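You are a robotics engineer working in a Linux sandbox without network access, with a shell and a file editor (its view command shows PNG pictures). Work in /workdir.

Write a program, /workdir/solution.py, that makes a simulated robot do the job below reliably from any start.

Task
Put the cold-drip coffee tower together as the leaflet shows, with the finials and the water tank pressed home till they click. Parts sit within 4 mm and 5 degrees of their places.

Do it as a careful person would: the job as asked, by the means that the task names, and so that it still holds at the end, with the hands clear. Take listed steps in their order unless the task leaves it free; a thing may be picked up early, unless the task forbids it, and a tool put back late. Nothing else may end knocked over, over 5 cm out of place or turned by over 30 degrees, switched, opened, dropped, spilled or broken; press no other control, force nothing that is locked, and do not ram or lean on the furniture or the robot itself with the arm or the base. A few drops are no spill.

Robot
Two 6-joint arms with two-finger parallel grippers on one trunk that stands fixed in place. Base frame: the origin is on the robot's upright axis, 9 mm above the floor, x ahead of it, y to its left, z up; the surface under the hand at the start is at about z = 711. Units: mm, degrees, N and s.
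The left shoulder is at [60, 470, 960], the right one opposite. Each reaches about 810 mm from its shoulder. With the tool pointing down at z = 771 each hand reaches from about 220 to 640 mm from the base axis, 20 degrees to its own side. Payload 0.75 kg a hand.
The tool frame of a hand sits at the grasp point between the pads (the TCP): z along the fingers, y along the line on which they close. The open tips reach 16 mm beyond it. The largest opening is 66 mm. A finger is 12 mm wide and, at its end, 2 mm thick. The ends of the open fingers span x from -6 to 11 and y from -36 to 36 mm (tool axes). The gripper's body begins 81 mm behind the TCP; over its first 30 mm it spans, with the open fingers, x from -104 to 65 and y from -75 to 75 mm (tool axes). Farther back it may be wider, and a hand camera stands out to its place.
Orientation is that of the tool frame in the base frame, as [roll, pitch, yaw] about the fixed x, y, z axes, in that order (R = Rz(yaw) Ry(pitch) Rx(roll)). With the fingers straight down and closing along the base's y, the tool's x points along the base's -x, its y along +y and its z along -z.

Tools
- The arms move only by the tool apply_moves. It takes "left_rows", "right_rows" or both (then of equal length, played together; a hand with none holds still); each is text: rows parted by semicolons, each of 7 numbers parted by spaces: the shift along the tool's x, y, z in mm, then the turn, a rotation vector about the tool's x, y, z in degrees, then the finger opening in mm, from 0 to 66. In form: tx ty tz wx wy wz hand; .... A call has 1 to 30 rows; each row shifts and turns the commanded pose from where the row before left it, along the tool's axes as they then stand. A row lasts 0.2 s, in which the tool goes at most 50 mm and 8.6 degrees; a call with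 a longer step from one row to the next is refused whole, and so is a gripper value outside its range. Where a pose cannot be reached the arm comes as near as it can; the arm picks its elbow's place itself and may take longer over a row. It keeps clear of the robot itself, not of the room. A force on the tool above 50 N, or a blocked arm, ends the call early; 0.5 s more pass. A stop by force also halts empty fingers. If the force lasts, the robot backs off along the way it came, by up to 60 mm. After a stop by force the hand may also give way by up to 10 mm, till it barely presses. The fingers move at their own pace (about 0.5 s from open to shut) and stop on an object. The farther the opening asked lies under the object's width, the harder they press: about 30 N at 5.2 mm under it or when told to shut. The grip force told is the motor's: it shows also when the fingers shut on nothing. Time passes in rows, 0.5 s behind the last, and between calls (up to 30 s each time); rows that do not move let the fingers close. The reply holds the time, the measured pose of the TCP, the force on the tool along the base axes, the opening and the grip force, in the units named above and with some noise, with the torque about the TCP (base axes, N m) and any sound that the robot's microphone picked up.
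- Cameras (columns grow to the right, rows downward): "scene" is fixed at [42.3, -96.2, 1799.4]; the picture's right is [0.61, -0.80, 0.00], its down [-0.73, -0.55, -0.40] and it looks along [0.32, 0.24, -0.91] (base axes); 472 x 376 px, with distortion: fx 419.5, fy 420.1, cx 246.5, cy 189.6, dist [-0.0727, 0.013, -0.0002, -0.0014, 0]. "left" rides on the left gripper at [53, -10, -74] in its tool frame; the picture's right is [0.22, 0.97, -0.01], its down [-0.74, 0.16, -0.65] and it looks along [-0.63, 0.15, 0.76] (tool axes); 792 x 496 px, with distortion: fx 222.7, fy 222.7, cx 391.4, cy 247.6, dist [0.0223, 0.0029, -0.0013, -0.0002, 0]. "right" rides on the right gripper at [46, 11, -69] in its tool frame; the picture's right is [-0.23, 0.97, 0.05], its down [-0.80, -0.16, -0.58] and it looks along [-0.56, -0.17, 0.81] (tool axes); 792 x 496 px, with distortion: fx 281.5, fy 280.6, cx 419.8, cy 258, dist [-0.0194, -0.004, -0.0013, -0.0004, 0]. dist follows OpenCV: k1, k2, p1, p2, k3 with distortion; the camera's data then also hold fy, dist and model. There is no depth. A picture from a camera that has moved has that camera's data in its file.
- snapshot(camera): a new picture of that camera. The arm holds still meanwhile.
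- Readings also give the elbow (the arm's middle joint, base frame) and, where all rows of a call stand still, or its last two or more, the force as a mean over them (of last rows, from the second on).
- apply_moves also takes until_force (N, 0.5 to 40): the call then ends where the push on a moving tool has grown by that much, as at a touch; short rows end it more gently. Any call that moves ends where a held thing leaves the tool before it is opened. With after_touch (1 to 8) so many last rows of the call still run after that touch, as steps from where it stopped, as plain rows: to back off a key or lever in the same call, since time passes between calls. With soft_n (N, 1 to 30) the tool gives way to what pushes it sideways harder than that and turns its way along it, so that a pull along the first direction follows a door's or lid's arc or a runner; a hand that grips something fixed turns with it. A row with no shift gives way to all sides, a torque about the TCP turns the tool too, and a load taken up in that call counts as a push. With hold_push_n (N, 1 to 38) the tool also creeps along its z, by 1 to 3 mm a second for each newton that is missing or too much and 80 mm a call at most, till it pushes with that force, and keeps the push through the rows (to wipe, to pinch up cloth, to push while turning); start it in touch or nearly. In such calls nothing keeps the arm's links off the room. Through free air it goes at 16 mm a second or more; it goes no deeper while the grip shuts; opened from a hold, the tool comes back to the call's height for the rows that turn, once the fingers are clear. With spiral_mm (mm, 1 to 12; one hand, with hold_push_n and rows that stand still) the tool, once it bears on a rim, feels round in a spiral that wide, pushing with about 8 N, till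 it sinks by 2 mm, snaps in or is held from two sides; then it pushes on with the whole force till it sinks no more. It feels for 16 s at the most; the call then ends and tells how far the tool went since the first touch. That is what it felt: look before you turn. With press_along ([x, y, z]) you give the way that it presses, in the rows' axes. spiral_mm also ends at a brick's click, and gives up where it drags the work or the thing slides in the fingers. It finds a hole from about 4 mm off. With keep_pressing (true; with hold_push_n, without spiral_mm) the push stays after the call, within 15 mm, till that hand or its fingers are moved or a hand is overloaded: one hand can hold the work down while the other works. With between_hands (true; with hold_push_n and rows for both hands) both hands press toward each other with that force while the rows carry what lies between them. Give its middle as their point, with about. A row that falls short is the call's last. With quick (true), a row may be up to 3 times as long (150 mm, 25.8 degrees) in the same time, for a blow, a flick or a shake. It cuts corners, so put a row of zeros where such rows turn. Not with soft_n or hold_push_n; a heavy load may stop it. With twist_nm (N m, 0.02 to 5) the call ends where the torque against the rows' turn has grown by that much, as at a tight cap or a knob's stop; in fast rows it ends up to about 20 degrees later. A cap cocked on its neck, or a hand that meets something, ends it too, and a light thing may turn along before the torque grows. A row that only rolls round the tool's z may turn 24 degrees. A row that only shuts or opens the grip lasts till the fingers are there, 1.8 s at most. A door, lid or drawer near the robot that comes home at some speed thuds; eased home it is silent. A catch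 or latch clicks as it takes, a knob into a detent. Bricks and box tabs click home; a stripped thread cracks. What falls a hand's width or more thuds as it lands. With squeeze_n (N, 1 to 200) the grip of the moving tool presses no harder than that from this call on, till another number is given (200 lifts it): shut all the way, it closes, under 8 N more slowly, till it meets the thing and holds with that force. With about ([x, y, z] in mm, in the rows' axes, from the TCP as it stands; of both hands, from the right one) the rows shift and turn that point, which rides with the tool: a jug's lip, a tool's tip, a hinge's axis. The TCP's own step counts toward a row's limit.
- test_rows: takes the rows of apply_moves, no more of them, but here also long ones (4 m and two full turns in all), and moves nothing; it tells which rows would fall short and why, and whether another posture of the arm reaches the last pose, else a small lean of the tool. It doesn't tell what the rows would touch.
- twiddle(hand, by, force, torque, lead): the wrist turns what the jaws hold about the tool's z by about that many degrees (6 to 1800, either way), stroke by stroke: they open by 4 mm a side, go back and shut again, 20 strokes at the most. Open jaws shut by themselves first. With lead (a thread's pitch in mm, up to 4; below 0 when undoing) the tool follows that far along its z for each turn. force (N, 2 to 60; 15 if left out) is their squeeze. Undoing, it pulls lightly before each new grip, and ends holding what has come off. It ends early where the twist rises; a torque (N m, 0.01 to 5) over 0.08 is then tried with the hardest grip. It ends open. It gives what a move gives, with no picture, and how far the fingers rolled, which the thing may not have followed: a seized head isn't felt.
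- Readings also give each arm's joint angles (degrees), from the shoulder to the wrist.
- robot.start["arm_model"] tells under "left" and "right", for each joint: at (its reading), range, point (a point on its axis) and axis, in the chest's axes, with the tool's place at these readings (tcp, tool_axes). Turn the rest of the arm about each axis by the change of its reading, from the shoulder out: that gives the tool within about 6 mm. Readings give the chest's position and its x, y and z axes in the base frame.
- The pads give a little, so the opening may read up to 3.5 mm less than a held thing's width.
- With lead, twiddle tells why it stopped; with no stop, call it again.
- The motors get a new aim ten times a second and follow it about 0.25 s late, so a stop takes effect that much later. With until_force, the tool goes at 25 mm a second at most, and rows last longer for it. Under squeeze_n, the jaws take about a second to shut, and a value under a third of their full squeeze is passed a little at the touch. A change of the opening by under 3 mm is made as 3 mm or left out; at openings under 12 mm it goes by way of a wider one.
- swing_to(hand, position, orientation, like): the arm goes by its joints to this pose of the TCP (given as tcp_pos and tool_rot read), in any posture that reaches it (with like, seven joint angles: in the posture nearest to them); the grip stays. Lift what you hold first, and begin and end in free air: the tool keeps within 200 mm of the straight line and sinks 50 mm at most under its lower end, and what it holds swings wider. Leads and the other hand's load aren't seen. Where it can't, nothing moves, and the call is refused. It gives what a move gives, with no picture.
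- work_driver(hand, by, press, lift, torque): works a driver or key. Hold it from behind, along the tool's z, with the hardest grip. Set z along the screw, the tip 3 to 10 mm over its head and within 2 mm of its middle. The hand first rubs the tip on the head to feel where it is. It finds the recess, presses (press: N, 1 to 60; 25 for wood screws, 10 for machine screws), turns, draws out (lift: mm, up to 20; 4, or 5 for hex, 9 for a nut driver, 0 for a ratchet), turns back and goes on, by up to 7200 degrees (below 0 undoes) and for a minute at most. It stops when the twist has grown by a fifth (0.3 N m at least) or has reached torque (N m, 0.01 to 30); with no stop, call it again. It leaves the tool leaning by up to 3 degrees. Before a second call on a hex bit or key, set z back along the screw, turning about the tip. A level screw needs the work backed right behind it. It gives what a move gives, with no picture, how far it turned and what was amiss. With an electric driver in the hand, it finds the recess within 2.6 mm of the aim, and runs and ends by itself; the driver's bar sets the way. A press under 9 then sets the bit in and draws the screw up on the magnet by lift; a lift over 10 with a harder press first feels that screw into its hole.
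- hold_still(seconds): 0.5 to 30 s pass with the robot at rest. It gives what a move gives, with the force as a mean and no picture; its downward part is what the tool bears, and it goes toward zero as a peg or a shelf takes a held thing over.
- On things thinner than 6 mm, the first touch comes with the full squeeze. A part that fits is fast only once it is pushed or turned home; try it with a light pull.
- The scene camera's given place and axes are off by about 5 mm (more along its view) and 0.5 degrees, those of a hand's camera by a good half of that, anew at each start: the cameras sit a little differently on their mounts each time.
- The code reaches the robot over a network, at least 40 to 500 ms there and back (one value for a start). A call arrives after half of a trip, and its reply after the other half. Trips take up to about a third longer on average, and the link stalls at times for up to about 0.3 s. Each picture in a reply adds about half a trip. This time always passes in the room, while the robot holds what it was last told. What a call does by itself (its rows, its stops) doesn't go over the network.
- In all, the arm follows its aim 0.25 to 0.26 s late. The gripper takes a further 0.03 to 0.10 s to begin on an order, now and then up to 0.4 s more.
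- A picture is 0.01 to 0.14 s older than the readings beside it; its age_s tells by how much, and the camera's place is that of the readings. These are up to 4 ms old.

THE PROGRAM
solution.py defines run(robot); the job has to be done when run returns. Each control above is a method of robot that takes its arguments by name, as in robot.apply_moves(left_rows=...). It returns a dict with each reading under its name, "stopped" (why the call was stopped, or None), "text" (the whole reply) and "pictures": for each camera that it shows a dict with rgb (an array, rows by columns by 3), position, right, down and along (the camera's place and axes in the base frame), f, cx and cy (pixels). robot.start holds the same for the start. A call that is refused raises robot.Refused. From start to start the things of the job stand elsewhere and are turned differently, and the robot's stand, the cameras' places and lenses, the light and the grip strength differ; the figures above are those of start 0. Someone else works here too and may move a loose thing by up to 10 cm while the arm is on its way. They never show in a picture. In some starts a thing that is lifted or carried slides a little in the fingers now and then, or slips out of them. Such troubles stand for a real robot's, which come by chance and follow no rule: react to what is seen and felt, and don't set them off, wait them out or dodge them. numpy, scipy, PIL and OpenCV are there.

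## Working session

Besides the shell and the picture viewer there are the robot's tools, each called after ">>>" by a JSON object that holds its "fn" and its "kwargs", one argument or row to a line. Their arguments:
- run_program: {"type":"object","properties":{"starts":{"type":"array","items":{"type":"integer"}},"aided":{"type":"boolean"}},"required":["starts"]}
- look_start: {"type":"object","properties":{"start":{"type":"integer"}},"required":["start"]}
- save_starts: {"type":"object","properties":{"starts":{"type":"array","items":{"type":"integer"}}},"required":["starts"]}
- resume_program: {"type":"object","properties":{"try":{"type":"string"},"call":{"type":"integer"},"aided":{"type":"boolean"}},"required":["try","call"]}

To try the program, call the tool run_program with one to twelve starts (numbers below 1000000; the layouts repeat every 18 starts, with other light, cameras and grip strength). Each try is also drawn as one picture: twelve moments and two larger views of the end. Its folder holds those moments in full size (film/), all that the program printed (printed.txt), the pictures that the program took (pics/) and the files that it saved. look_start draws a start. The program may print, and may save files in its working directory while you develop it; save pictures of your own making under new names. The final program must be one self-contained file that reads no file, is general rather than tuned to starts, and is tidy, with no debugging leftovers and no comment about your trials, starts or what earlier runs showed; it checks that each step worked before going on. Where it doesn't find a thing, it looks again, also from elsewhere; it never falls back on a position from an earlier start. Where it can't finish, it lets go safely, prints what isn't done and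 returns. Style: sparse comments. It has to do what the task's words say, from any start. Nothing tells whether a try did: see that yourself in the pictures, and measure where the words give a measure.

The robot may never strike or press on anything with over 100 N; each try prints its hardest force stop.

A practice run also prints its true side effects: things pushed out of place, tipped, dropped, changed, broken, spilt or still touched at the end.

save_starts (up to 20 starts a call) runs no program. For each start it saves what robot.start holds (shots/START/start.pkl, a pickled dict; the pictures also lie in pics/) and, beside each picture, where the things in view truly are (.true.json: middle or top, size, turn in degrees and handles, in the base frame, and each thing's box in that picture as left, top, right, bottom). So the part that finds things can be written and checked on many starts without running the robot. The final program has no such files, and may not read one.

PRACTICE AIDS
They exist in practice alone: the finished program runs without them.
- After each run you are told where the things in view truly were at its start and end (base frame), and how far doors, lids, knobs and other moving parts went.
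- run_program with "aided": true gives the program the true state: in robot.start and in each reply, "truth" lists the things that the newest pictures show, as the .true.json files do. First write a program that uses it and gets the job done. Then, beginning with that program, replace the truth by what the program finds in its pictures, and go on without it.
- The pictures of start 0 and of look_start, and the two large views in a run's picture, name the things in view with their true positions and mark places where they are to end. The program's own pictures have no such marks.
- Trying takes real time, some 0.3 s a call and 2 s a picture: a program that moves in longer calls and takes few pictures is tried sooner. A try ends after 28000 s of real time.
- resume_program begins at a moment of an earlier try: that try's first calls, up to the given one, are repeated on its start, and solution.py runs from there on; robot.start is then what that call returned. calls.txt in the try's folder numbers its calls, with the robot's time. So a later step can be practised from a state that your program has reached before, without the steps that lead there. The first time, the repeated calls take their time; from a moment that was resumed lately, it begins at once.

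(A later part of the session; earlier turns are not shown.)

```bash
cd /workdir; cat src/f_find.py
```

```text
# ---------------------------------------------------------------- finding things

COLOURS = {"coaster": (5.0, 0.28, 0.68), "beaker": (4.96, 0.17, 0.24), "long post": (4.25, 0.42, 0.62),
           "short post": (4.7, 0.34, 0.65), "filter shelf": (4.66, 0.23, 0.32), "valve shelf": (5.17, 0.18, 0.48),
           "cup": (4.67, 0.47, 0.78), "sieve": (5.18, 0.05, 0.09), "spreader": (5.4, 0.04, 0.1),
           "valve": (4.58, 0.37, 0.97), "lid": (4.56, 0.28, 0.37), "finial": (4.61, 0.38, 1.04), "tank": (4.99, -0.05, -0.06)}
USUAL_RESTS = {"long post": [(0, 84.5, 0)], "short post": [(0, 65, 0)], "tank": [(np.pi / 2, 28.5, 2 * np.pi)],
               "leaflet": [(-60 * DEG, 132, 0.8)]}
# What tells one end from the other where a part that lies on its side looks much alike both ways.
ENDS = {kind: SHAPES[kind].section(*heights) for kind, heights in
        {"tank": (-1, 26), "long post": (136, 154), "short post": (90, 111), "cup": (-1, 17)}.items()}
ORDER = (["coaster", "beaker"] + ["long post"] * 3 + ["filter shelf", "cup", "sieve", "spreader"] + ["short post"] * 3
         + ["valve shelf"] + ["finial"] * 3 + ["valve", "tank", "lid"])
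LOW = 40


def grid(xs, ys, step):
    x, y = np.meshgrid(np.arange(*xs, step), np.arange(*ys, step), indexing="ij")
    return np.dstack([x, y, np.zeros(x.shape)])


def evidence(view, shape, scale, rots, places, blur, every=1):
    """Edge support for many poses of a shape, and how much of each the view shows."""
    support, weight = np.zeros((2, len(places)))
    middle = places + rots @ shape.middle * scale
    sharp = view.focal[0] / norm(middle - view.eye)
    slack = shape.extent * sharp[:, None]
    inside = (np.abs(view.project(middle) - view.size / 2) < view.size / 2 + slack).all(1)
    near = np.flatnonzero(inside & (sharp > (0.45 if every > 2 and shape.extent < 150 else 0.33)))
    for i in np.array_split(near, len(near) // 1500 + 1):
        if len(i):
            points, tangents = shape.sketch(rots[i], places[i], view.eye, every)
            points, tangents = np.float32(points * scale + places[i, None]), np.float32(tangents)
            uv = view.project(points)
            seen = (view.shows(points, uv) & view.unclaimed(uv)) * np.minimum(1, sharp[i, None] / 0.9) ** 2
            support[i] = (view.support(uv, view.normals(points, tangents, uv), blur) * seen).mean(1)
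            weight[i] = seen.mean(1)
    return np.array([support, weight])


def calibrate(world, views, rng):
    """Finds the tower's base while the cameras still point degrees off, and learns the arms' errors from it."""
    cells = grid((240, 560), (-280, 330), 7) + world.table * UP
    places = cells.reshape(-1, 3)
    rots = np.broadcast_to(np.eye(3), (len(places), 3, 3))
    maps = []
    for view in views:
        scores = [evidence(view, SHAPES["base"], scale, rots, places, 5, 2) for scale in (0.92, 1.01, 1.1)]
        maps.append(maximum_filter(np.max([s / (w + 0.3) for s, w in scores], 0).reshape(cells.shape[:2]), 7).ravel())
    peak = gaussian_filter(np.square(maps).sum(0).reshape(cells.shape[:2]), 2).argmax()
    views = [views[i] for i in np.argsort([-m[peak] for m in maps])]
    base = world.add("base")
    world.put(base, frame(None, places[peak]), doubt(12, 0.1, 0.03, 5))
    prior, good = (world.mean, world.cov), []
    for view in views:
        world.search([view], [base], world.cov, rng)
        if not good:
            base.anchor = max((base.anchor @ frame(rot_z(a * DEG)) for a in range(0, 120, 3)),
                              key=lambda anchor: hole_support(world, base, anchor, [view]))
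        share, count = world.fit([view], [base])[base]
        if share > 0.4 and count > 100:
            good.append(view)
            world.commit()
        else:
            world.revert()
    base.anchor = max((base.anchor @ frame(rot_z(a * DEG)) for a in range(0, 120, 2)),
                      key=lambda anchor: hole_support(world, base, anchor, good))
    world.mean, world.cov = prior
    world.fit(good, [base])
    return good


def hole_support(world, base, anchor, views):
    pose = nudged(anchor, world.x[base.index])
    points, tangents, _ = joined(base.shape.curves[-3:])
    points, tangents = apply(pose, points * world.scale), tangents @ pose[:3, :3].T
    total = 0
    for view in views:
        world.aim(view)
        uv = view.project(points)
        total += view.support(uv, view.normals(points, tangents, uv), 1.5) @ view.shows(points, uv)
    return total


def tone(world, shape, pose, views):
    """Lightness and two hues of what the views show where a shape would be, as logarithms."""
    points = apply(pose, thinned(shape.middle + 0.85 * (shape.cloud - shape.middle), 60) * world.scale)
    found = [np.zeros((1, 3))]
    for view in views:
        if norm(pose[:3, 3] - view.eye) < 2.5 * view.focal[0]:
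            uv = view.project(points)
            found.append(sample(view.rgb, uv)[view.shows(points, uv) & view.unclaimed(uv)])
    return np.median(np.log(np.vstack(found) + 12) @ TONES.T, 0) / [1.74, 1, 1]


def rate(world, shape, rots, places, views, blur, every=1):
    support, weight = sum((evidence(view, shape, world.scale, rots, places, blur, every) for view in views),
                          np.zeros((2, len(places))))
    return support / (weight + 0.4)


def likeness(world, kind, pose, views):
    def score(shape, colour):
        edges = rate(world, shape, pose[None, :3, :3], pose[None, :3, 3], views, 1.5)[0]
        if not colour:
            return edges
        off = (tone(world, shape, pose, views) - colour) / [0.2, 0.09, 0.1 + 0.15 * colour[2]]
        return edges * (0.3 + 0.7 * np.exp(-(off @ off) / 12))

    whole, middle = score(world.shape(kind), COLOURS.get(kind)), apply(pose, world.shape(kind).middle)
    if kind in ENDS and abs(pose[2, 2]) < 0.7:
        whole = 0.6 * whole + 0.45 * score(ENDS[kind], ENDS[kind].clear and COLOURS[kind])
    return whole * max(0.5, 0.8 ** sum(name == kind and norm(place - middle) < 30 for name, place in world.doubted))


def relief(world, ceiling):
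    """A function for the height of the table beneath points, with whatever lies on it up to a ceiling."""
    points = np.vstack([world.cloud(thing) for thing in world.things])
    points = points[points[:, 2] < world.table + ceiling]
    heights = np.full((400, 800), world.table, np.float32)

    def cells(p):
        return (p[..., 0] / 3).astype(int).clip(0, 399), (p[..., 1] / 3 + 400).astype(int).clip(0, 799)

    np.maximum.at(heights, cells(points), points[:, 2])
    heights = cv2.morphologyEx(heights, cv2.MORPH_CLOSE, np.ones((3, 3), np.uint8))
    return lambda p: heights[cells(p)]


def open_cells(world, views, points, shape):
    """Those of a grid of points that no known thing fills and round which the views show unclaimed edges."""
    total, weight = np.zeros((2,) + points.shape[:2])
    for view in views:
        uv = view.project(points)
        seen = view.shows(points, uv) * np.minimum(1, view.focal[0] / norm(points - view.eye)) ** 2
        total += sample(view.busy(), uv / 4) * seen
        weight += seen
    busy = gaussian_filter(total / (weight + 0.3), 0.6 * shape.extent / (points[0, 1, 1] - points[0, 0, 1])).ravel()
    points = points.reshape(-1, 3)
    for thing in world.things:
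        if not thing.hand:
            busy[thing.shape.distance(unapply(world.pose(thing), points) / world.scale) < 0] = 0
    return points[busy >= min(0.13, busy.max())]


class Resting:
    """Poses of a shape that rests one way, as rows of x, y, heading, rise and two tilts."""

    def __init__(self, world, shape, rest):
        self.world, self.shape = world, shape
        self.lean, self.height, self.period = rest

    def poses(self, rows):
        rots = Rotation.from_euler("xyz", rows[:, [4, 5, 2]]).as_matrix() @ rot_y(self.lean)
        return rots, rows[:, [0, 1, 3]] + (self.height * UP - rots @ self.shape.middle) * self.world.scale + self.world.table * UP

    def scatter(self, middles):
        turns = max(1, int(self.period * self.shape.extent / 12))
        headings = self.period * (np.arange(turns) / turns - 0.5)
        return np.pad(np.c_[np.tile(middles[:, :2], (turns, 1)), headings.repeat(len(middles))], ((0, 0), (0, 3)))

    def prop(self, rows, ground):
        """Raises the poses that cut into something, and tilts them till they lie lowest."""
        def rise(rows):
            rots, places = self.poses(rows)
            points = thinned(self.shape.cloud, 41) * self.world.scale @ rots.transpose(0, 2, 1) + places[:, None]
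            return (ground(points) - points[..., 2]).max(1)

        rises = rise(rows)
        rows = rows[rises >= min(4, rises.max())]
        for step in np.radians([20, 10, 5, 2.5]):
            tilts = np.pad(list(itertools.product((0, -step, step), repeat=2)), ((0, 0), (4, 0)))
            rows = rows + tilts[np.argmin([rise(rows + tilt) + 2 * norm(tilt) for tilt in tilts], 0)]
        rows[:, 3] += rise(rows)
        return rows

    def distinct(self, rows, score, apart, most):
        rows, kept = rows[np.argsort(-score)], []
        while len(rows) and len(kept) < most:
            kept.append(rows[0])
            rows = rows[norm((rows - rows[0])[:, :3] * [1, 1, max(self.shape.extent / 2, 15)]) > apart]
        return np.array(kept)


def candidates(world, kind, rest, views, region, rng, propped=False):
    """The best poses for a kind of thing that rests a given way in a region: on the table, or on what lies there."""
    shape = world.shape(kind)
    way, ground = Resting(world, shape, rest), relief(world, LOW if propped else 0)
    step, count = 12 if shape.extent > 150 else 8 if way.period else 5, 20 if shape.extent < 20 else 7
    cells = grid(*region, step)
    cells[..., 2] = ground(cells) + way.height * world.scale
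    rows = way.scatter(open_cells(world, views, cells, shape))
    if propped:
        rows = np.vstack([way.prop(part, ground) for part in np.array_split(rows, len(rows) // 5000 + 1)])
    rows = rows[np.argsort(-rate(world, shape, *way.poses(rows), views, 5 if way.period else 3, 4))[:1500]]
    rows = way.distinct(rows, rate(world, shape, *way.poses(rows), views, 3), 9, 4 * count)
    freedom = np.r_[1, 1, bool(way.period) / shape.extent, 0.7 * propped, [propped / shape.extent] * 2]
    for blur, scatter in [(3, 2.5)] * (1 + 2 * propped) + [(1.5, 1.2), (1.5, 0.6)]:
        tries = rows[:, None] + np.vstack([np.zeros(6), rng.normal(size=(23, 6)) * scatter * freedom])
        score = rate(world, shape, *way.poses(tries.reshape(-1, 6)), views, blur).reshape(tries.shape[:2])
        rows = tries[np.arange(len(tries)), score.argmax(1)]
    inside = (rows[:, :2] == rows[:, :2].clip(*np.transpose(region))).all(1)
    return [frame(*pose) for pose in zip(*way.poses(way.distinct(rows, score.max(1) * inside, 12, count)))]


def ways_to_rest(world, kind, any_way):
    """Pairs of a rest and whether something props the thing up; the usual one first."""
    own = world.shape(kind).rests()
    ways = [(rest, False) for rest in dict.fromkeys(USUAL_RESTS.get(kind, []) + own)] + [(rest, True) for rest in own]
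    return ways if any_way and kind in SHAPES else ways[:1]


def claim(world, thing, views, bare=False):
    """Marks the pixels that a thing explains; if bare, only the edges of one that is broad enough to back others."""
    pose, shape, points = world.pose(thing), thing.shape, world.cloud(thing)
    for view in views:
        world.aim(view)
        ahead = unapply(view.pose, points)[:, 2] > 20
        if bare and shape.radius > 60:
            eye = unapply(pose, view.eye) / world.scale
            edges, tangents, _ = shape.edges(eye)
            strokes = np.stack([edges - 1.3 * tangents, edges + 1.3 * tangents], 1)[~shape.hides(edges, eye)]
            strokes = apply(pose, strokes * world.scale)
            strokes = view.project(strokes)[unapply(view.pose, strokes[:, 0])[:, 2] > 20]
            cv2.polylines(view.claimed, list(strokes.round().astype(np.int32)), False, 1, 5)
        elif ahead.sum() > 2:
            hull = cv2.convexHull(view.project(points[ahead]).round().astype(np.int32))
            cv2.fillConvexPoly(view.claimed, hull, 1)
            cv2.polylines(view.claimed, [hull], True, 1, 4)


def claim_all(world, views, bare):
    for view in views:
        view.claimed[:] = 0
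    for thing in world.things:
        claim(world, thing, views, bare)


def identify(world, kinds, views, region, rng, least, any_way=False):
    """Yields (kind, pose) for as many of these kinds as it finds, the likeliest first. The caller claims each."""
    kinds, pool = list(kinds), []
    claim_all(world, views, any_way)
    for kind in dict.fromkeys(kinds):
        for rest, propped in ways_to_rest(world, kind, any_way):
            pool += [(likeness(world, kind, pose, views) - 0.06 * propped, kind, pose)
                     for pose in candidates(world, kind, rest, views, region, rng, propped)]
    while pool:
        pool.sort(key=lambda entry: entry[0])
        score, kind, pose = pool.pop()
        if kind in kinds and score > least and not overlaps(world, kind, pose):
            now = likeness(world, kind, pose, views)
            if now < score - 0.02:
                pool.append((now, kind, pose))
            else:
                kinds.remove(kind)
                yield kind, pose


def rivals(world, thing, views, rng):
    """The other poses in which a thing may lie at about its place."""
    region = world.cloud(thing).mean(0)[:2, None] + np.array([-1, 1]) * (10 + thing.shape.extent / 2)
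    world.things.remove(thing)
    claim_all(world, views, True)
    poses = [pose for rest, propped in ways_to_rest(world, thing.kind, True)
             for pose in candidates(world, thing.kind, rest, views, region, rng, propped)[:5 if rest[2] else 2]
             if not overlaps(world, thing.kind, pose)]
    world.things.append(thing)
    return poses


def overlaps(world, kind, pose):
    points = apply(pose, thinned(world.shape(kind).cloud, 80) * world.scale)
    return any(np.mean(thing.shape.distance(unapply(world.pose(thing), points) / world.scale) < -3) > 0.12
               for thing in world.things)


def lies_flat(world, thing, pose):
    lean, height = arccos(pose[2, 2]), (pose[2, 3] - world.table) / world.scale + pose[2, :3] @ thing.shape.middle
    return any(abs(lean - rest[0]) < 2.5 * DEG and abs(height - rest[1]) < 1.5 for rest in thing.shape.rests())


def resting_doubt(world, thing, pose):
    if not lies_flat(world, thing, pose) or thing.kind == "valve":
        return doubt(3, 1.5, 2.5, 4)
    return doubt(3, 0.3, 0.3, 3) if pose[2, 2] > 0.99 else doubt(3, 0.5, 1, 4)


def settle(world, thing, pose):
    """Notes a thing as resting at about this pose."""
    world.put(thing, pose, resting_doubt(world, thing, pose))
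    thing.lean = arccos(pose[2, 2])
```

```bash
cd /workdir; cat src/a_geom.py; cat src/b_shapes.py; cat dev/lib.py dev/ev.py
```

```text
import contextlib
import copy
import heapq
import itertools
from collections import Counter, namedtuple

import cv2
import numpy as np
from scipy.linalg import block_diag
from scipy.ndimage import gaussian_filter, maximum_filter
from scipy.spatial import ConvexHull, Delaunay, cKDTree
from scipy.spatial.transform import Rotation

HANDS = ("left", "right")
SHOULDER = {"left": np.array([60.0, 470.0, 960.0]), "right": np.array([60.0, -470.0, 960.0])}
UPPER_ARM, ELBOW_BEND, FOREARM, HAND_LENGTH = 305.94, np.arctan2(60, 300), 300.0, 199.7
UP = np.array([0.0, 0.0, 1.0])
DEG = np.pi / 180
WIDEST = 66.0
STIFFNESS = np.array([250, 250, 250, 120, 120, 120])
LINK_WEIGHTS = np.array([0.0079, 0.0086, 0.0028])
LONGEST_ROW = np.repeat([45, 8 * DEG], 3)
STILL = np.radians([0.02, 0.05, 0.05, 0.08, 0.04, 0.1])


# ---------------------------------------------------------------- geometry

def frame(rot=None, pos=(0, 0, 0)):
    out = np.eye(4)
    if rot is not None:
        out[:3, :3] = rot
    out[:3, 3] = pos
    return out


def inverse(pose):
    return frame(pose[:3, :3].T, -pose[:3, :3].T @ pose[:3, 3])


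def apply(pose, points):
    return np.asarray(points, float) @ pose[:3, :3].T + pose[:3, 3]


def unapply(pose, points):
    return (points - pose[:3, 3]) @ pose[:3, :3]


def turn(vector):
    return cv2.Rodrigues(np.asarray(vector, float))[0]


def turn_of(rot):
    return Rotation.from_matrix(rot).as_rotvec()


def rot_x(angle):
    return turn([angle, 0, 0])


def rot_y(angle):
    return turn([0, angle, 0])


def rot_z(angle):
    return turn([0, 0, angle])


def arccos(value):
    return np.arccos(max(-1.0, min(1.0, value)))


def norm(v):
    return np.sqrt(np.einsum("...i,...i", v, v))


def unit(v):
    return v / (norm(v)[..., None] + 1e-12)


def shifted(pose, by):
    return frame(pose[:3, :3], pose[:3, 3] + by)


def nudged(pose, step):
    return frame(turn(step[3:]) @ pose[:3, :3], pose[:3, 3] + step[:3])


def gap(a, b):
    return np.r_[b[:3, 3] - a[:3, 3], turn_of(b[:3, :3] @ a[:3, :3].T)]


def lever(arm):
    """Maps a small motion about one point to the same motion about that point plus arm."""
    out = np.eye(6)
    out[:3, 3:] = np.cross(arm, np.eye(3))
    return out


def between(a, b, share):
    return nudged(a, gap(a, b) * share)


def tool_rot(heading, tilt, roll=0.0):
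    return rot_z(heading) @ rot_y(np.pi - tilt) @ rot_z(roll)


def bearing(v):
    return np.arctan2(v[1], v[0])


def wrap(angle, period=2 * np.pi):
    return (angle + period / 2) % period - period / 2


def chain(side, q):
    """Tool pose, and a point and the axis of each joint."""
    waist = rot_z(q[0])
    elbow = SHOULDER[side] + waist @ rot_y(q[1] + ELBOW_BEND)[:, 2] * UPPER_ARM
    fore = waist @ rot_y(q[1] + q[2]) @ rot_z(q[3])
    wrist = elbow + fore[:, 2] * FOREARM
    rot = fore @ rot_y(q[4]) @ rot_z(q[5])
    points = np.array([SHOULDER[side], SHOULDER[side], elbow, wrist, wrist, wrist])
    axes = np.array([UP, waist[:, 1], waist[:, 1], fore[:, 2], fore[:, 1], rot[:, 2]])
    return frame(rot, wrist + rot[:, 2] * HAND_LENGTH), points, axes


def jacobian(side, q):
    pose, points, axes = chain(side, q)
    return np.vstack([np.cross(axes, pose[:3, 3] - points).T, axes.T])


def joints(side, pose, near=np.zeros(6)):
    """Joint angles for a tool pose, with the wrist flipped whichever way is nearer."""
    wrist = pose[:3, 3] - pose[:3, 2] * HAND_LENGTH - SHOULDER[side]
    span, lean = norm(wrist), np.arctan2(np.hypot(*wrist[:2]), wrist[2])
    upper = lean - arccos((UPPER_ARM ** 2 + span ** 2 - FOREARM ** 2) / (2 * UPPER_ARM * span))
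    fore = lean + arccos((FOREARM ** 2 + span ** 2 - UPPER_ARM ** 2) / (2 * FOREARM * span))
    m = (rot_z(bearing(wrist)) @ rot_y(fore)).T @ pose[:3, :3]
    q = np.array([bearing(wrist), upper - ELBOW_BEND, fore - upper + ELBOW_BEND,
                  np.arctan2(m[1, 2], m[0, 2]), arccos(m[2, 2]), np.arctan2(m[2, 1], -m[2, 0])])
    flipped = np.r_[q[:3], wrap(q[3] + np.pi), -q[4], wrap(q[5] + np.pi)]
    return min(q, flipped, key=lambda option: np.abs(option - near) @ [0, 0, 0, 3, 2, 1])


# ---------------------------------------------------------------- shapes, at the kit's nominal size

POST_CIRCLE = 62.0
CORNERS = POST_CIRCLE * np.array([[np.cos(a), np.sin(a), 0] for a in np.radians([90, 210, 330])])
SKETCH_POINTS = 48


def circle(radius, z, centre=(0, 0, 0), step=1.5):
    a = np.linspace(0, 2 * np.pi, int(np.clip(2 * np.pi * radius / step, 8, 200)), endpoint=False)
    out = np.c_[np.cos(a), np.sin(a), 0 * a]
    return centre + out * radius + z * UP, out[:, [1, 0, 2]] * [-1, 1, 0]


def segment(a, b, step=2.0):
    a, b = np.asarray(a, float), np.asarray(b, float)
    n = max(1, int(norm(b - a) / step))
    return a + np.outer((np.arange(n) + 0.5) / n, b - a), np.tile(unit(b - a), (n, 1))


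def joined(curves):
    return (np.vstack([c[0] for c in curves]), np.vstack([c[1] for c in curves]),
            np.concatenate([np.full(len(c[0]), i) for i, c in enumerate(curves)]))


def thinned(array, count):
    return array[((np.arange(count) + 0.5) * len(array) / count).astype(int)]


class Turned:
    """A solid of revolution. Its profile runs (radius, z, shows as an edge) from the foot to the top."""

    def __init__(self, profile, clear=False, lined=False, holes=None):
        self.profile = np.array(profile, float)
        self.clear, self.rough = clear, 0.3 if clear else 0.15
        self.radius, self.height = self.profile[:, :2].max(0)
        self.middle, self.extent = UP * self.height / 2, np.hypot(self.radius, self.height / 2)
        self.curves = [circle(r, z) for r, z, shows in self.profile if shows]
        self.curves += [circle(*holes, corner) for corner in CORNERS if holes]
        sides = list(zip(self.profile[:-1, :2], self.profile[1:, :2]))
        self.walls = [(p, q) for p, q in sides if q[1] - p[1] > 1.5]
        self.linings = [(q, p) for p, q in sides if lined and p[1] - q[1] > 1.5]
        rings = np.vstack([np.linspace(p, q, int(norm(q - p) / 7) + 1, endpoint=False) for p, q in sides])
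        self.cloud = np.vstack([circle(r, z, step=6)[0] for r, z in rings if r > 0])
        self.stands = self.profile[self.profile[:, 1] == 0, 0].max() > self.height / 9
        self.sketches, self.half = None, self.height

    def section(self, low, high):
        """The same solid, sketched only between two heights."""
        part = copy.copy(self)
        part.sketches, part.middle, part.half = None, UP * (low + high) / 2, (high - low) / 2
        part.cloud = self.cloud[np.abs(self.cloud[:, 2] - part.middle[2]) <= part.half]
        return part

    def edges(self, eye):
        curves = list(self.curves)
        for (r0, z0), (r1, z1) in self.walls + self.linings:
            cosine = (r0 + (r1 - r0) * (eye[2] - z0) / (z1 - z0)) / (np.hypot(*eye[:2]) + 1e-6)
            for sign in (-1, 1):
                if abs(cosine) < 0.97:
                    out = rot_z(bearing(eye) + sign * np.arccos(cosine))[:, 0]
                    curves.append(segment(out * r0 + z0 * UP, out * r1 + z1 * UP, 1.5))
                else:
                    curves.append((np.zeros((0, 3)),) * 2)
        return joined(curves)

    def sketch(self, rots, places, eye, every):
        """A few visible edge points and tangents for each of many poses."""
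        if self.sketches is None:
            self.sketches = np.array([self.seen_from(self.middle + 350 * rot_y(a)[:, 2])
                                      for a in np.radians(np.arange(4, 184, 8))])
        axis = rots[:, :, 2]
        toward = unit(eye - places - axis * self.height / 2)
        cosine = (toward * axis).sum(1)
        front = unit(toward - axis * cosine[:, None])
        chosen = self.sketches[:, :, ::every][(np.arccos(cosine) / (8 * DEG)).astype(int)]
        return (chosen @ np.stack([front, np.cross(axis, front), axis], 1)[:, None]).transpose(1, 0, 2, 3)

    def rests(self):
        """Ways to rest on the table, upright first: (lean, height of the middle, turn after which it looks alike)."""
        outline = np.vstack([self.profile[:, :2] * [sign, 1] for sign in (1, -1)]) - [0, self.height / 2]
        hull, out = ConvexHull(outline), [(0, self.height / 2, 0)]
        reversible = np.array_equal(self.profile[::-1, 0], self.profile[:, 0])
        for ends, (nr, nz, offset) in zip(outline[hull.simplices], hull.equations):
            a, b = sorted(ends @ [nz, -nr])
            if nr > -1e-6 and -0.99 < nz < 1.5 - reversible and b - a > 10 and a < 4 and b > -4:
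                out.append((arccos(-nz), -offset, 2 * np.pi * (nr > 0.1)))
        return out

    def depth(self, lean):
        """How far the solid reaches below the middle of its foot."""
        return (self.profile[:, :2] @ [np.sin(lean), -np.cos(lean)]).max()

    def seen_from(self, eye):
        points, tangents, _ = self.edges(eye)
        hidden = (self.hides(points, eye) & (not self.linings)) + 2 * (np.abs(points[:, 2] - self.middle[2]) > self.half)
        keep = thinned(np.flatnonzero(hidden == hidden.min()), SKETCH_POINTS)
        return points[keep], tangents[keep]

    def hides(self, points, eye):
        (r0, z0), (dr, dz) = self.profile[:-1, :2].T, np.diff(self.profile[:, :2], axis=0).T
        d = unit(eye - points)
        pz, vz = points[:, 2:], d[:, 2:] + 1e-9
        aa, ab, bb = ((u[:, :2] * v[:, :2]).sum(1)[:, None] for u, v in ((d, d), (d, points), (points, points)))
        flat = dz == 0
        t = (z0[flat] - pz) / vz
        along = (np.sqrt(np.abs(aa * t * t + 2 * ab * t + bb)) - r0[flat]) / dr[flat]
        hit = ((t > 1.5) & (along > 0) & (along < 1)).any(1)
        r0, z0, dr, dz = r0[~flat], z0[~flat], dr[~flat], dz[~flat]
        m, n = dr / dz * vz, r0 - 0.03 * np.sign(dz) + dr / dz * (pz - z0)
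        a, b, c = aa - m * m + 1e-12, ab - m * n, bb - n * n
        disc = b * b - a * c
        for sign in (-1, 1):
            t = (sign * np.sqrt(np.abs(disc)) - b) / a
            along = (pz + t * vz - z0) / dz
            hit |= ((disc > 0) & (t > 0.8) & (along > 0) & (along < 1)).any(1)
        return hit

    def distance(self, points):
        """Roughly how far points lie outside the solid, its hollows filled."""
        r, z = norm(points[:, :2]), points[:, 2]
        return np.min([np.maximum(r - np.interp(z, (p[1], q[1]), (p[0], q[0])), np.maximum(p[1] - z, z - q[1]))
                       for p, q in self.walls], 0)


class Slab:
    """A convex polygon with a thickness, its corners rounded, with holes given as (radius, centre)."""

    clear, stands = False, True

    def __init__(self, corners, height, rounding=0.0, bore=0.0, holes=(), rough=0.15):
        self.corners = np.pad(np.array(corners, float)[:, :2], ((0, 0), (0, 1)))
        self.height, self.rounding, self.bore, self.rough = height, rounding, bore, rough
        self.radius = norm(self.corners).max() + rounding
        self.middle, self.extent = UP * height / 2, np.hypot(self.radius, height / 2)
        self.sides = np.roll(self.corners, -1, 0) - self.corners
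        self.outward = unit(np.cross(self.sides, UP))
        top = self.rim(height) + [circle(r, height, centre) for r, centre in holes]
        self.curves = top + self.rim(0) + [segment(c, c + height * UP) for c in self.corners if not rounding]
        self.top = [thinned(a, SKETCH_POINTS) for a in joined(top)[:2]]
        span = np.arange(-self.radius, self.radius, max(8, self.radius / 16))
        face = np.array([(x, y, height) for x in span for y in span])
        self.cloud = np.vstack([joined(self.curves)[0][::3], face[self.outside(face) < 0]])

    def rim(self, z):
        curves = [circle(self.bore, z)] if self.bore else []
        for corner, side, before, out in zip(self.corners, self.sides, np.roll(self.sides, 1, 0), self.outward):
            start = corner + out * self.rounding + z * UP
            curves.append(segment(start, start + side))
            if self.rounding:
                points, tangents = circle(self.rounding, z, corner)
                keep = ((points - corner) @ side < 0) & ((points - corner) @ before > 0)
                curves.append((points[keep], tangents[keep]))
        return curves

    def edges(self, eye):
        return joined(self.curves)

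    def sketch(self, rots, places, eye, every):
        return [a[::every] @ rots.transpose(0, 2, 1) for a in self.top]

    def rests(self):
        return [(0, self.height / 2, 2 * np.pi / 3 if len(self.corners) == 3 else np.pi)]

    def depth(self, lean):
        return 0.0

    def outside(self, points):
        p = (points[..., None, :] - self.corners)[..., :2]
        along = np.clip((p * self.sides[:, :2]).sum(-1) / (self.sides ** 2).sum(1), 0, 1)
        d = norm(p - along[..., None] * self.sides[:, :2]).min(-1)
        d = np.where((p * self.outward[:, :2]).sum(-1).max(-1) < 0, -d, d) - self.rounding
        return np.maximum(d, self.bore - norm(points[..., :2])) if self.bore else d

    def hides(self, points, eye):
        d = unit(eye - points)
        t = (np.linspace(0, self.height, 4) - points[:, 2:]) / (d[:, 2:] + 1e-9)
        return ((t > 1.5) & (self.outside(points[:, None] + t[..., None] * d[:, None]) < 0)).any(1)

    def distance(self, points):
        return np.maximum(self.outside(points), np.abs(points[:, 2] - self.height / 2) - self.height / 2)


def board(length, width, height):
    return Slab(np.array([(1, 1), (-1, 1), (-1, -1), (1, -1)]) * [length / 2, width / 2], height, rough=0.6)


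def shelf(bore):
    return Slab(CORNERS, 10, 15, bore, [(4.6, corner) for corner in CORNERS])


SHAPES = {
    "base": Turned([(0, 0, 0), (82, 0, 1), (82, 22, 1), (34.4, 22, 0), (34.4, 25, 1), (31.5, 25, 1), (31.5, 22, 0),
                    (0, 22, 0)], holes=(5.9, 22)),
    "coaster": Turned([(0, 0, 0), (30, 0, 1), (30, 12, 1), (0, 12, 0)]),
    "beaker": Turned([(0, 0, 0), (28, 0, 0), *((28, ring + edge, 1) for ring in (22.7, 37.7, 52.7) for edge in (-0.7, 0.7)),
                      (28, 74, 1), (25.5, 74, 1), (25.5, 5, 1), (0, 5, 0)], clear=True),
    "long post": Turned([(0, 0, 0), (5.2, 0, 1), (5.2, 15.3, 0), (10, 15.3, 1), (10, 120.3, 1), (4, 120.3, 1),
                         (4, 149.5, 0), (1.5, 153, 1), (0, 153, 0)]),
    "filter shelf": shelf(21.5),
    "cup": Turned([(0, 0, 0), (20.3, 0, 1), (20.3, 18, 0), (27, 18, 1), (27, 66, 1), (24, 66, 1), (24, 21.5, 0),
                   (0, 21.5, 0)], clear=True),
    "sieve": Turned([(0, 0, 0), (22.4, 0, 1), (22.4, 2, 1), (3, 2, 0), (3, 31.5, 0), (6.5, 31.5, 1), (6.5, 41.5, 1),
                     (5, 43.5, 1), (0, 43.5, 0)]),
    "spreader": Turned([(0, 0, 0), (30, 0, 1), (30, 16.8, 1), (27.5, 16.8, 1), (27.5, 9, 0), (0, 9, 0)]),
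    "short post": Turned([(0, 0, 0), (4.5, 0, 1), (10, 0, 1), (10, 87.5, 1), (4, 87.5, 1), (4, 106.5, 0), (1.5, 110, 1), (0, 110, 0)]),
    "valve shelf": shelf(12.3),
    "finial": Turned([(0, 0, 0), (4.7, 0, 1), (9, 0, 1), (9, 15, 0), (7.2, 17.7, 1), (0, 17.7, 0)]),
    "valve": Turned([(0, 0, 0), (2, 0, 1), (4, 7, 0), (4, 16, 0), (11.3, 17, 1), (11.3, 26, 0), (16.8, 26, 1),
                     (16.8, 35.6, 1), (16.8, 41.5, 1), (16.8, 48, 1), (9.6, 48, 1), (9, 34, 0), (0, 34, 0)]),
    "tank": Turned([(0, 0, 0), (8.5, 0, 1), (8.5, 14, 0), (14.5, 14, 0), (28.5, 28, 0), (28.5, 87, 0), (26, 87, 1),
                    (26, 28, 1), (6.5, 14, 1), (6.5, 0.1, 0), (0, 0.1, 0)], clear=True, lined=True),
    "lid": Turned([(0, 0, 0), (24, 0, 0), (24, 5, 0), (30, 5, 1), (30, 10, 1), (4.7, 10, 0), (4.7, 16, 0), (8, 16, 1),
                   (8, 25.3, 1), (5.8, 28, 1), (0, 28, 0)]),
}
FIXTURES = {"long rack": (151.5, 40.3, 23.5), "short rack": (151.5, 40, 9), "stand": (130.5, 46, 32), "leaflet": (300, 420, 2)}
PEG = Turned([(0, 0, 0), (4, 0, 1), (4, 20, 1), (0, 20, 0)])


class Convex:
    def __init__(self, corners):
        self.corners = np.array(corners, float)
        self.planes = np.unique(ConvexHull(self.corners).equations.round(3), axis=0)
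        self.middle = (self.corners.min(0) + self.corners.max(0)) / 2
        self.extent = norm(self.corners - self.middle).max()
        self.cloud = np.vstack([self.corners] + [segment(a, b, 20)[0] for a, b in itertools.combinations(self.corners, 2)])

    def distance(self, points):
        return (points @ self.planes[:, :3].T + self.planes[:, 3]).max(-1)

    def depth(self, eye, rays, margin):
        rate = rays @ self.planes[:, :3].T + 1e-9
        t = (margin - self.planes[:, :3] @ eye - self.planes[:, 3]) / rate
        enter = np.where(rate < 0, t, 0).max(-1).clip(0)
        return np.where(enter < np.where(rate > 0, t, np.inf).min(-1), enter, 1e4)


def block(x, y, z):
    return Convex(list(itertools.product(x, y, z)))


# The finger on the tool's +y side, with the grip shut.
FINGER = [Convex([(4, 0.5, 17), (-5, -0.3, 15), (4, 2, 17), (-5, 2, 15), (15, 6, -38), (15, 24, -37),
                  (-30, 7, -53), (-24, 24, -37), (-30, 26, -53)]),
          Convex([(x, y, z) for y in (7, 27) for x, z in
                  ((15, -39), (22, -47), (23, -53), (18, -59), (-28, -59), (-30, -53))]),
          block((-23, 15), (8, 27), (-58, -90))]
PALM = [block((-28, 28), (-77, 77), (-111, -80)), block((20, 68), (-32, 32), (-102, -68)),
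        Convex([(x, y, z) for y in (-25, 25) for x, z in ((-20, -81), (-80, -83), (-128, -104), (-128, -152), (-20, -152))]),
        block((-42, 38), (-40, 40), (-228, -108))]
LINK = block((-28, 28), (-35, 35), (-30, 325))
# The plate that carries the arms juts out over the table, and the robot keeps its hands a margin away from it.
PLATE_EDGE, PLATE_MARGIN = 170, 14
PLATE = block((-300, PLATE_EDGE), (-600, 600), (768, 833))
BODY = [PLATE] + [block((x - 65, x + 65), (y - 65, y + 65), (833, z + 40)) for x, y, z in SHOULDER.values()]


def hand_solids(tool, opening):
    jaws = [tool @ frame(np.diag([1, sign, 1]), [0, sign * opening / 2, 0]) for sign in (1, -1)]
    return [(solid, jaw) for jaw in jaws for solid in FINGER] + [(solid, tool) for solid in PALM]


def link_solids(side, q):
    _, points, _ = chain(side, q)
    return [(LINK, frame(rot_z(q[0]) @ rot_y(q[1] + bend), start)) for start, bend in
            ((points[1], ELBOW_BEND), (points[2], q[2]))]
import sys,glob,pickle,json,time,collections
sys.path.insert(0,'/workdir/dev')
for _f in sorted(glob.glob('/workdir/src/*.py')): exec(compile(open(_f).read(),_f,'exec'))
from mont import mont
from plot import plot
np.set_printoptions(precision=2,suppress=True,linewidth=200)
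NAME={'tower base':'base','cork coaster':'coaster','coffee beaker':'beaker','long tower post':'long post','short tower post':'short post','filter shelf':'filter shelf','valve shelf':'valve shelf','grounds cup':'cup','steel sieve':'sieve','drip spreader':'spreader','drip valve':'valve','tank lid':'lid','brass finial':'finial','water tank':'tank'}
SC=dict(zip([0,1,2,3,4,5,6,7,8,9,10,11,13,14,15,16,17],np.array([1.034, 0.968, 0.979, 0.983, 0.982, 1.041, 1.034, 1.011, 0.964, 0.914, 0.934, 0.923, 1.032, 0.998, 0.929, 1.043, 0.918])*170/164))
def vcrop(v,at,half,n=380,axes=None):
    at=np.array(at,float);z=unit(at-v.pose[:3,3]);x=unit(np.cross(z,UP));y=np.cross(z,x)
    if axes is not None: x,y=axes
    g=np.linspace(-half,half,n);uv=v.project(at+g[None,:,None]*x+g[:,None,None]*y).astype('f4')
    im=cv2.remap(np.ascontiguousarray(v.rgb[...,::-1]),uv,None,cv2.INTER_CUBIC)
    e=v.pose[:3,3].copy();nn=np.cross(x,y)
    def to(P):
        d=P-e;Q=e+d*(((at-e)@nn)/(d@nn))[:,None]-at;return (np.c_[Q@x,Q@y]/half+1)*(n-1)/2
    return im,to
def dots(im,uv,col,r=1):
    for p in uv:
        if np.abs(p).max()<1e4: cv2.circle(im,(int(p[0]*16),int(p[1]*16)),int(r*16),col,-1,cv2.LINE_AA,4)
def loadrec(d,pics=True):
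    out=[]
    with open(d+'/rec.pkl','rb') as f:
        while 1:
            try: n,k,r=pickle.load(f)
            except Exception: return out
            if pics:
                for p in r['pictures'].values(): p['rgb']=cv2.imdecode(p['rgb'],1)
            out.append((n,k,r))
def loadworld(d,upto=None):
    R=loadrec(d)
    class Ro: start=R[0][2]
    w=World({h:Arm(Ro,h) for h in HANDS});V=[]
    for n,k,r in R[:upto]:
        if 'left_force' in r:
            for a in w.arms.values(): a.read(r)
        elif k.get('camera') in HANDS: V.append(w.view(k['camera'],r['pictures'][k['camera']]))
    return w,V,R[0][2].get('truth')
def truepose(t,sc):
    n=NAME[t['name']];T=frame(rot_z(t['yaw']*DEG),t['centre'])@frame(None,[0,-15.5*sc*('shelf' in n),-SHAPES[n].height*sc/2]);return n,T
def draw(w,v,things=None,z=1):
    o=Outline(w,v,things or w.things,3);im=cv2.resize(v.rgb[...,::-1],None,fx=z,fy=z,interpolation=cv2.INTER_CUBIC);dots(im,(o.uv+.5)*z-.5,(0,255,0),.7);return im[::-1,::-1].copy()
def loadobs(d):
    out=[]
    with open(d+'/obs.pkl','rb') as f:
        while 1:
            try: out.append(pickle.load(f))
            except Exception: return out
def rebuild(R,o):
    class Ro: start={**R[0][2],'pictures':{h:dict(right=[1,0,0],down=[0,1,0],along=[0,0,1],position=[0,0,0]) for h in HANDS}}
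    w=World({h:Arm(Ro,h) for h in HANDS})
    for h in HANDS: w.arms[h].mount=o['mounts'][h]
    w.x=o['x'].copy();w.mean=w.x.copy();w.cov=np.eye(len(w.x))*1e-8
    for k,i,a,h,b in o['things']:
        t=Thing(k,w.shape(k),i);t.anchor,t.hand,t.built=a,h,b;w.things.append(t)
    V=[]
    for side,n,pose,post,slack in o['views']:
        r=next(R[j][2] for j in range(n,-1,-1) if 'left_force' in R[j][2])
        for a in w.arms.values(): a.read(r)
        p=dict(R[n][2]['pictures'][side]);p['rgb']=cv2.imdecode(p['rgb'],1);v=w.view(side,p);v.slack=slack;w.aim(v);V.append(v)
    return w,V,[w.things[i] for i in o['wanted']]
def loadstate(s):
    st=pickle.load(open('/workdir/runs/'+s.split(':')[0].replace('_','_start')+'/s%s.pkl'%(s+':0').split(':')[1],'rb'));b=Builder.__new__(Builder);b.robot=None;b.arms={}
    for h,d in st['arms'].items(): a=b.arms[h]=Arm.__new__(Arm);vars(a).update(d)
    w=b.world=World(b.arms);w.x,w.mean,w.cov=st['x'],st['mean'],st['cov']
    for d in st['things']: t=Thing(d['kind'],w.shape(d['kind']),d['index']);vars(t).update(d);w.things.append(t)
    b.rng=np.random.default_rng(1);b.base=w.things[0];b.region=st['region'];b.mat=st['mat'];return b
def at(s):
    """at('026_37:954') -> builder with the world of that observation, its views, the wanted thing, the record"""
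    d,n=s.split(':');D='/workdir/runs/'+d.replace('_','_start');R=loadrec(D,False);o=min(loadobs(D)[::-1],key=lambda o:abs(o['n']-int(n)))
    w,V,W=rebuild(R,o);S=[(pickle.load(open(f,'rb'))['n'],f) for f in glob.glob(D+'/s*.pkl')];b=loadstate(d+':'+max(e for e in S if e[0]<=o['n'] or e==min(S))[1].split('/s')[-1][:-4])
    m=len(b.world.x);w.cov=np.eye(len(w.x))*1e-6;w.cov[:m,:m]=b.world.cov
    for t in w.things:
        t.lean=arccos(w.pose(t)[2,2])
    b.world,b.arms,b.base=w,w.arms,w.all('base')[0];return b,V,W[0],R
def snaps(w,R,lo,hi):
    V=[]
    for n in range(lo,hi+1):
        if R[n][0]=='snapshot':
            r=next(R[j][2] for j in range(n,-1,-1) if 'left_force' in R[j][2]);side=R[n][1]['camera']
            for a in w.arms.values(): a.read(r)
            p=dict(R[n][2]['pictures'][side]);p['rgb']=cv2.imdecode(p['rgb'],1);V.append(w.view(side,p));V[-1].n=n
    return V
"""ev.py 021 : unusual events of each try"""
import sys,glob,re
for d in sorted(sum((glob.glob('/workdir/runs/'+a.replace('_','_start')+('' if '_' in a else '_*')) for a in sys.argv[1:]),[])):
    out=[];cur=''
    for l in open(d+'/log.txt'):
        m=re.match(r'(\d+)/\d+ +(.*)',l)
        if not m: continue
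        n,t=m[1],m[2];e=None
        k=re.match(r'([A-Z ]+) (left|right) lean',t)
        if k: cur=k[1].lower().replace(' post','').replace(' shelf','S')
        if t.startswith('LOST'): e='LOST '+re.match(r'LOST (.*?) \[',t)[1]+('*' if re.search(r'\] (left|right)',t) else '')
        elif re.match(r'at [1-9]',t): e='peck '+cur
        elif t.startswith('TROUBLE'): e='T:'+t[8:].replace('the ','')[:26]
        elif t.split()[0] in('DROP','PUSH','false','stray'): e=' '.join(t.split()[:1+(t[0] in 'fs')])
        elif t.startswith('swing STOP'): e='STOP'
        elif t.startswith('refound'): e='refound'
        elif 'limit' in t: e='FORCE'
        elif t.endswith('True'): e='short'
        if e:
            if out and out[-1][1]==e: out[-1][2]+=1
            else: out.append([n,e,1])
    print(d.split('/')[-1].replace('start',''),' | '.join('%s %s%s'%(n,e,'x%d'%c if c>1 else '') for n,e,c in out[:24]),'...'*(len(out)>24))
```

```bash
cd /workdir; df -h /workdir | tail -1; grep -n -A28 "^[0-9/]* FINIAL" runs/027_start44/log.txt | grep -E "press|at 0|inch|grip" | head -30; grep -h "press" runs/02[5-7]_*/log.txt | grep -B1 snap | awk '{print}' | cut -c1-110 | tail -40
```

```text
/dev/vda        252G   14G   68G  17% /
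615-769/1129       inch [ -0.6  -0.1 -16. ] step 6.0 owed 0.6 [-3.7 -2.5  1.8] 
616-770/1130       inch [ 0.9 -0.5 -9.8] step 6.0 owed 0.2 [ 0.5 -0.3  1.5] 
617-771/1131       inch [ 0.1 -0.6 -5.1] step 4.9 owed 0.4 [-2.7 -0.9  1.6] 
618-772/1132       inch [ 0.1  0.2 -2.1] step 2.6 owed -0.2 [-4.1 -1.8  2.1] 
619-773/1133       inch [0.2 0.1 0.2] step 2.2 owed -0.1 [-3.5 -2.8  2.9] 
620-774/1135   grip 16.8 of 17.9 [-0.2 -0.2 -0.1 -0.1  0.2 -0.1]
630-787/1160       inch [  0.    0.3 -10.7] step 2.5 owed -0.6 [ 0.6 -0.1  1.7] 
631-788/1162       inch [-0.5 -0.7 -7.7] step 2.5 owed -0.5 [ 0.4 -0.1  2.1] 
632-789/1163       inch [ 0.2  0.7 -4.7] step 2.5 owed -0.5 [ 3.7  5.5 -0.1] 
633-790/1164       inch [ 0.2  0.4 -2.4] step 2.4 owed 0.1 [-1.1  0.3  0.6] 
634-791/1165       inch [-0.3 -0.8 -0.8] step 2.2 owed 0.6 [0.9 0.  2.2] 
635-792/1166       inch [-0.1 -0.   1.7] step 1.1 owed -1.0 [ 2.2  4.1 -0.6] 
636-793/1167       inch [ 0.4  0.2 -3.9] step 3.1 owed 0.8 [0.3 0.7 1.1] 
637-794/1169       inch [ 0.2  0.1 -2.3] step 2.2 owed 1.1 [-0.8  0.1  0. ] 
687-854/1251       inch [ -0.5  -0.1 -15.4] step 6.0 owed 0.9 [-3.8 -2.8  1.8] 
688-855/1252       inch [ 0.8 -0.6 -8.9] step 6.0 owed 0.2 [-0.9  0.   1.7] 
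689-856/1253       inch [-0.8 -0.6 -5.1] step 4.5 owed 0.8 [-3.4 -1.5  1.5] 
690-857/1254       inch [-0.1  0.3 -2.5] step 2.6 owed 0.5 [0.7 0.7 1. ] 
691-858/1255       inch [ 0.5  0.7 -0.1] step 2.2 owed 0.1 [-3.9 -2.6  2.1] 
692-859/1257   grip 16.7 of 17.9 [-0.8  0.1  0.4  0.  -0.   0.2]
702-872/1279       inch [ 0.3  0.9 -8.8] step 2.5 owed 1.7 [ 0.6 -0.1  0.5] 
703-873/1281       inch [-0.5 -0.2 -6.4] step 2.5 owed 1.3 [-0.7 -0.1  1.1] 
704-874/1282       inch [-0.   0.1 -3.7] step 2.5 owed 0.6 [1.5 0.8 1. ] 
705-875/1283       inch [-0.1 -0.5 -2.1] step 2.2 owed 1.0 [0.7 0.3 2.4] 
706-876/1284       inch [ 0.1 -0.5 -0.2] step 2.2 owed 1.1 [ 0.3 -0.2  1.1] 
707-877/1285       inch [ 0.7 -0.2 -4.2] step 4.1 owed 0.1 [1.  0.1 1.6] 
708-878/1286       inch [-0.3 -1.1 -2.4] step 2.2 owed 0.5 [1.4 1.2 6. ] 
709-879/1288       inch [-0.8 -1.6 -1.8] step 2.2 owed 2.0 [1.8 1.5 9.4] 
727-900/1316       inch [ -0.4  -1.  -14.2] step 6.0 owed 0.2 [-2.7  0.   1.3] 
728-901/1317       inch [ 0.4 -0.8 -8.6] step 6.0 owed 0.6 [0.6 0.  1.6] 
1068/1328       press [-0.4  0.5 -1.3  0.2 -0.  -0.2] [ 0.6 -0.6 22.5] 56.7 heard: snap 
--
885/1296       press [-0.7 -1.5 -0.9 -0.3  0.2 -0. ] [-3.1 -3.3 17.2] 16.7  
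886/1297       press [-0.4 -1.4 -2.2 -0.3  0.2 -0. ] [-2.3 -0.7 20.4] 16.7 heard: snap 
--
935/1365       press [-0.5 -1.7 -3.5 -0.3  0.1  0.2] [-0.5 -0.6 25.7] 15.8  
936/1366       press [-0.6 -1.5 -4.8 -0.3  0.1  0.1] [-1.3 -2.6 28.9] 15.8 heard: snap 
--
1053/1541       press [-0.1  0.3 -0.5  0.1  0.   0. ] [ 1.7 -1.1  9. ] 55.3  
1054/1542       press [-0.2  0.5 -1.3 -0.1  0.1  0.3] [ 2.  -1.2 13.3] 55.3 heard: snap 
--
1172/1837       press [-0.8  0.9 -1.4  0.1  0.2  0.1] [-0.2 -0.3 19.1] 15.5  
1173/1838       press [-1.1  1.4 -2.1  0.3  0.5  0.5] [-0.6  0.9 22.5] 15.5 heard: snap 
--
1223/1901       press [-0.9 -0.6 -0.9 -0.   0.2  0. ] [-0.3  0.1 20.6] 15.5  
1224/1902       press [-0.5 -0.8 -2.  -0.1  0.1 -0. ] [ 0.   1.  22.7] 15.5 heard: snap 
--
1322/2028       press [-1.5 -1.5 -1.6 -0.3  0.3 -0. ] [ 0.8  0.7 22.9] 15.5  
1323/2030       press [-0.7 -0.5 -2.3 -0.1  0.1  0. ] [ 2.7  2.6 29.8] 15.5 heard: snap 
--
1421/2151       press [-0.1  0.6 -0.5 -0.3  0.2  0.1] [ 2.3 -1.5 16.2] 52.2  
1422/2152       press [-0.4  1.1 -1.6 -0.   0.   0.3] [ 3.3 -1.8 20.5] 52.2 heard: snap 
--
831/1258       press [-0.9 -0.4 -0.6 -0.   0.2  0. ] [ 3.5  3.4 25. ] 16.1  
832/1259       press [-1.4 -0.7 -3.  -0.2  0.3 -0.1] [-0.1 -0.6 22.6] 15.9 heard: snap 
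--
881/1325       press [-1.2 -0.5 -0.8  0.   0.2  0.2] [ 0.4 -1.  23.1] 16.1  
882/1326       press [-1.3 -0.7 -2.4 -0.1  0.3 -0.2] [ 0.3  0.2 24.8] 16.1 heard: snap 
--
928/1386       press [-0.8 -1.  -0.5 -0.1  0.3 -0. ] [-0.3 -1.4 16.4] 15.6  
929/1388       press [-0.9 -0.9 -1.7  0.1  0.2  0.1] [ 0.3 -0.3 19.2] 15.6 heard: snap 
--
901/1357       press [-0.5  0.3 -1.1  0.1  0.1  0.1] [ 2.  -1.7 27.5] 17.7  
902/1358       press [ 0.1  0.4 -1.8  0.1  0.   0.1] [ 3.1 -4.6 31.6] 17.7 heard: snap 
--
949/1421       press [-0.6 -0.8 -1.8 -0.3  0.1 -0. ] [ 2.2  5.6 14.8] 18.4  
950/1422       press [-1.  -1.5 -2.5 -0.4  0.2  0.1] [ 1.3  3.7 14.2] 18.4 heard: snap 
--
1000/1488       press [-0.3 -0.7 -0.4  0.2 -0.1  0. ] [ 2.9  5.4 14.1] 17.9  
1001/1490       press [-0.9 -1.3 -1.3 -0.   0.   0. ] [ 1.1  4.9 11.7] 17.9 heard: snap 
```

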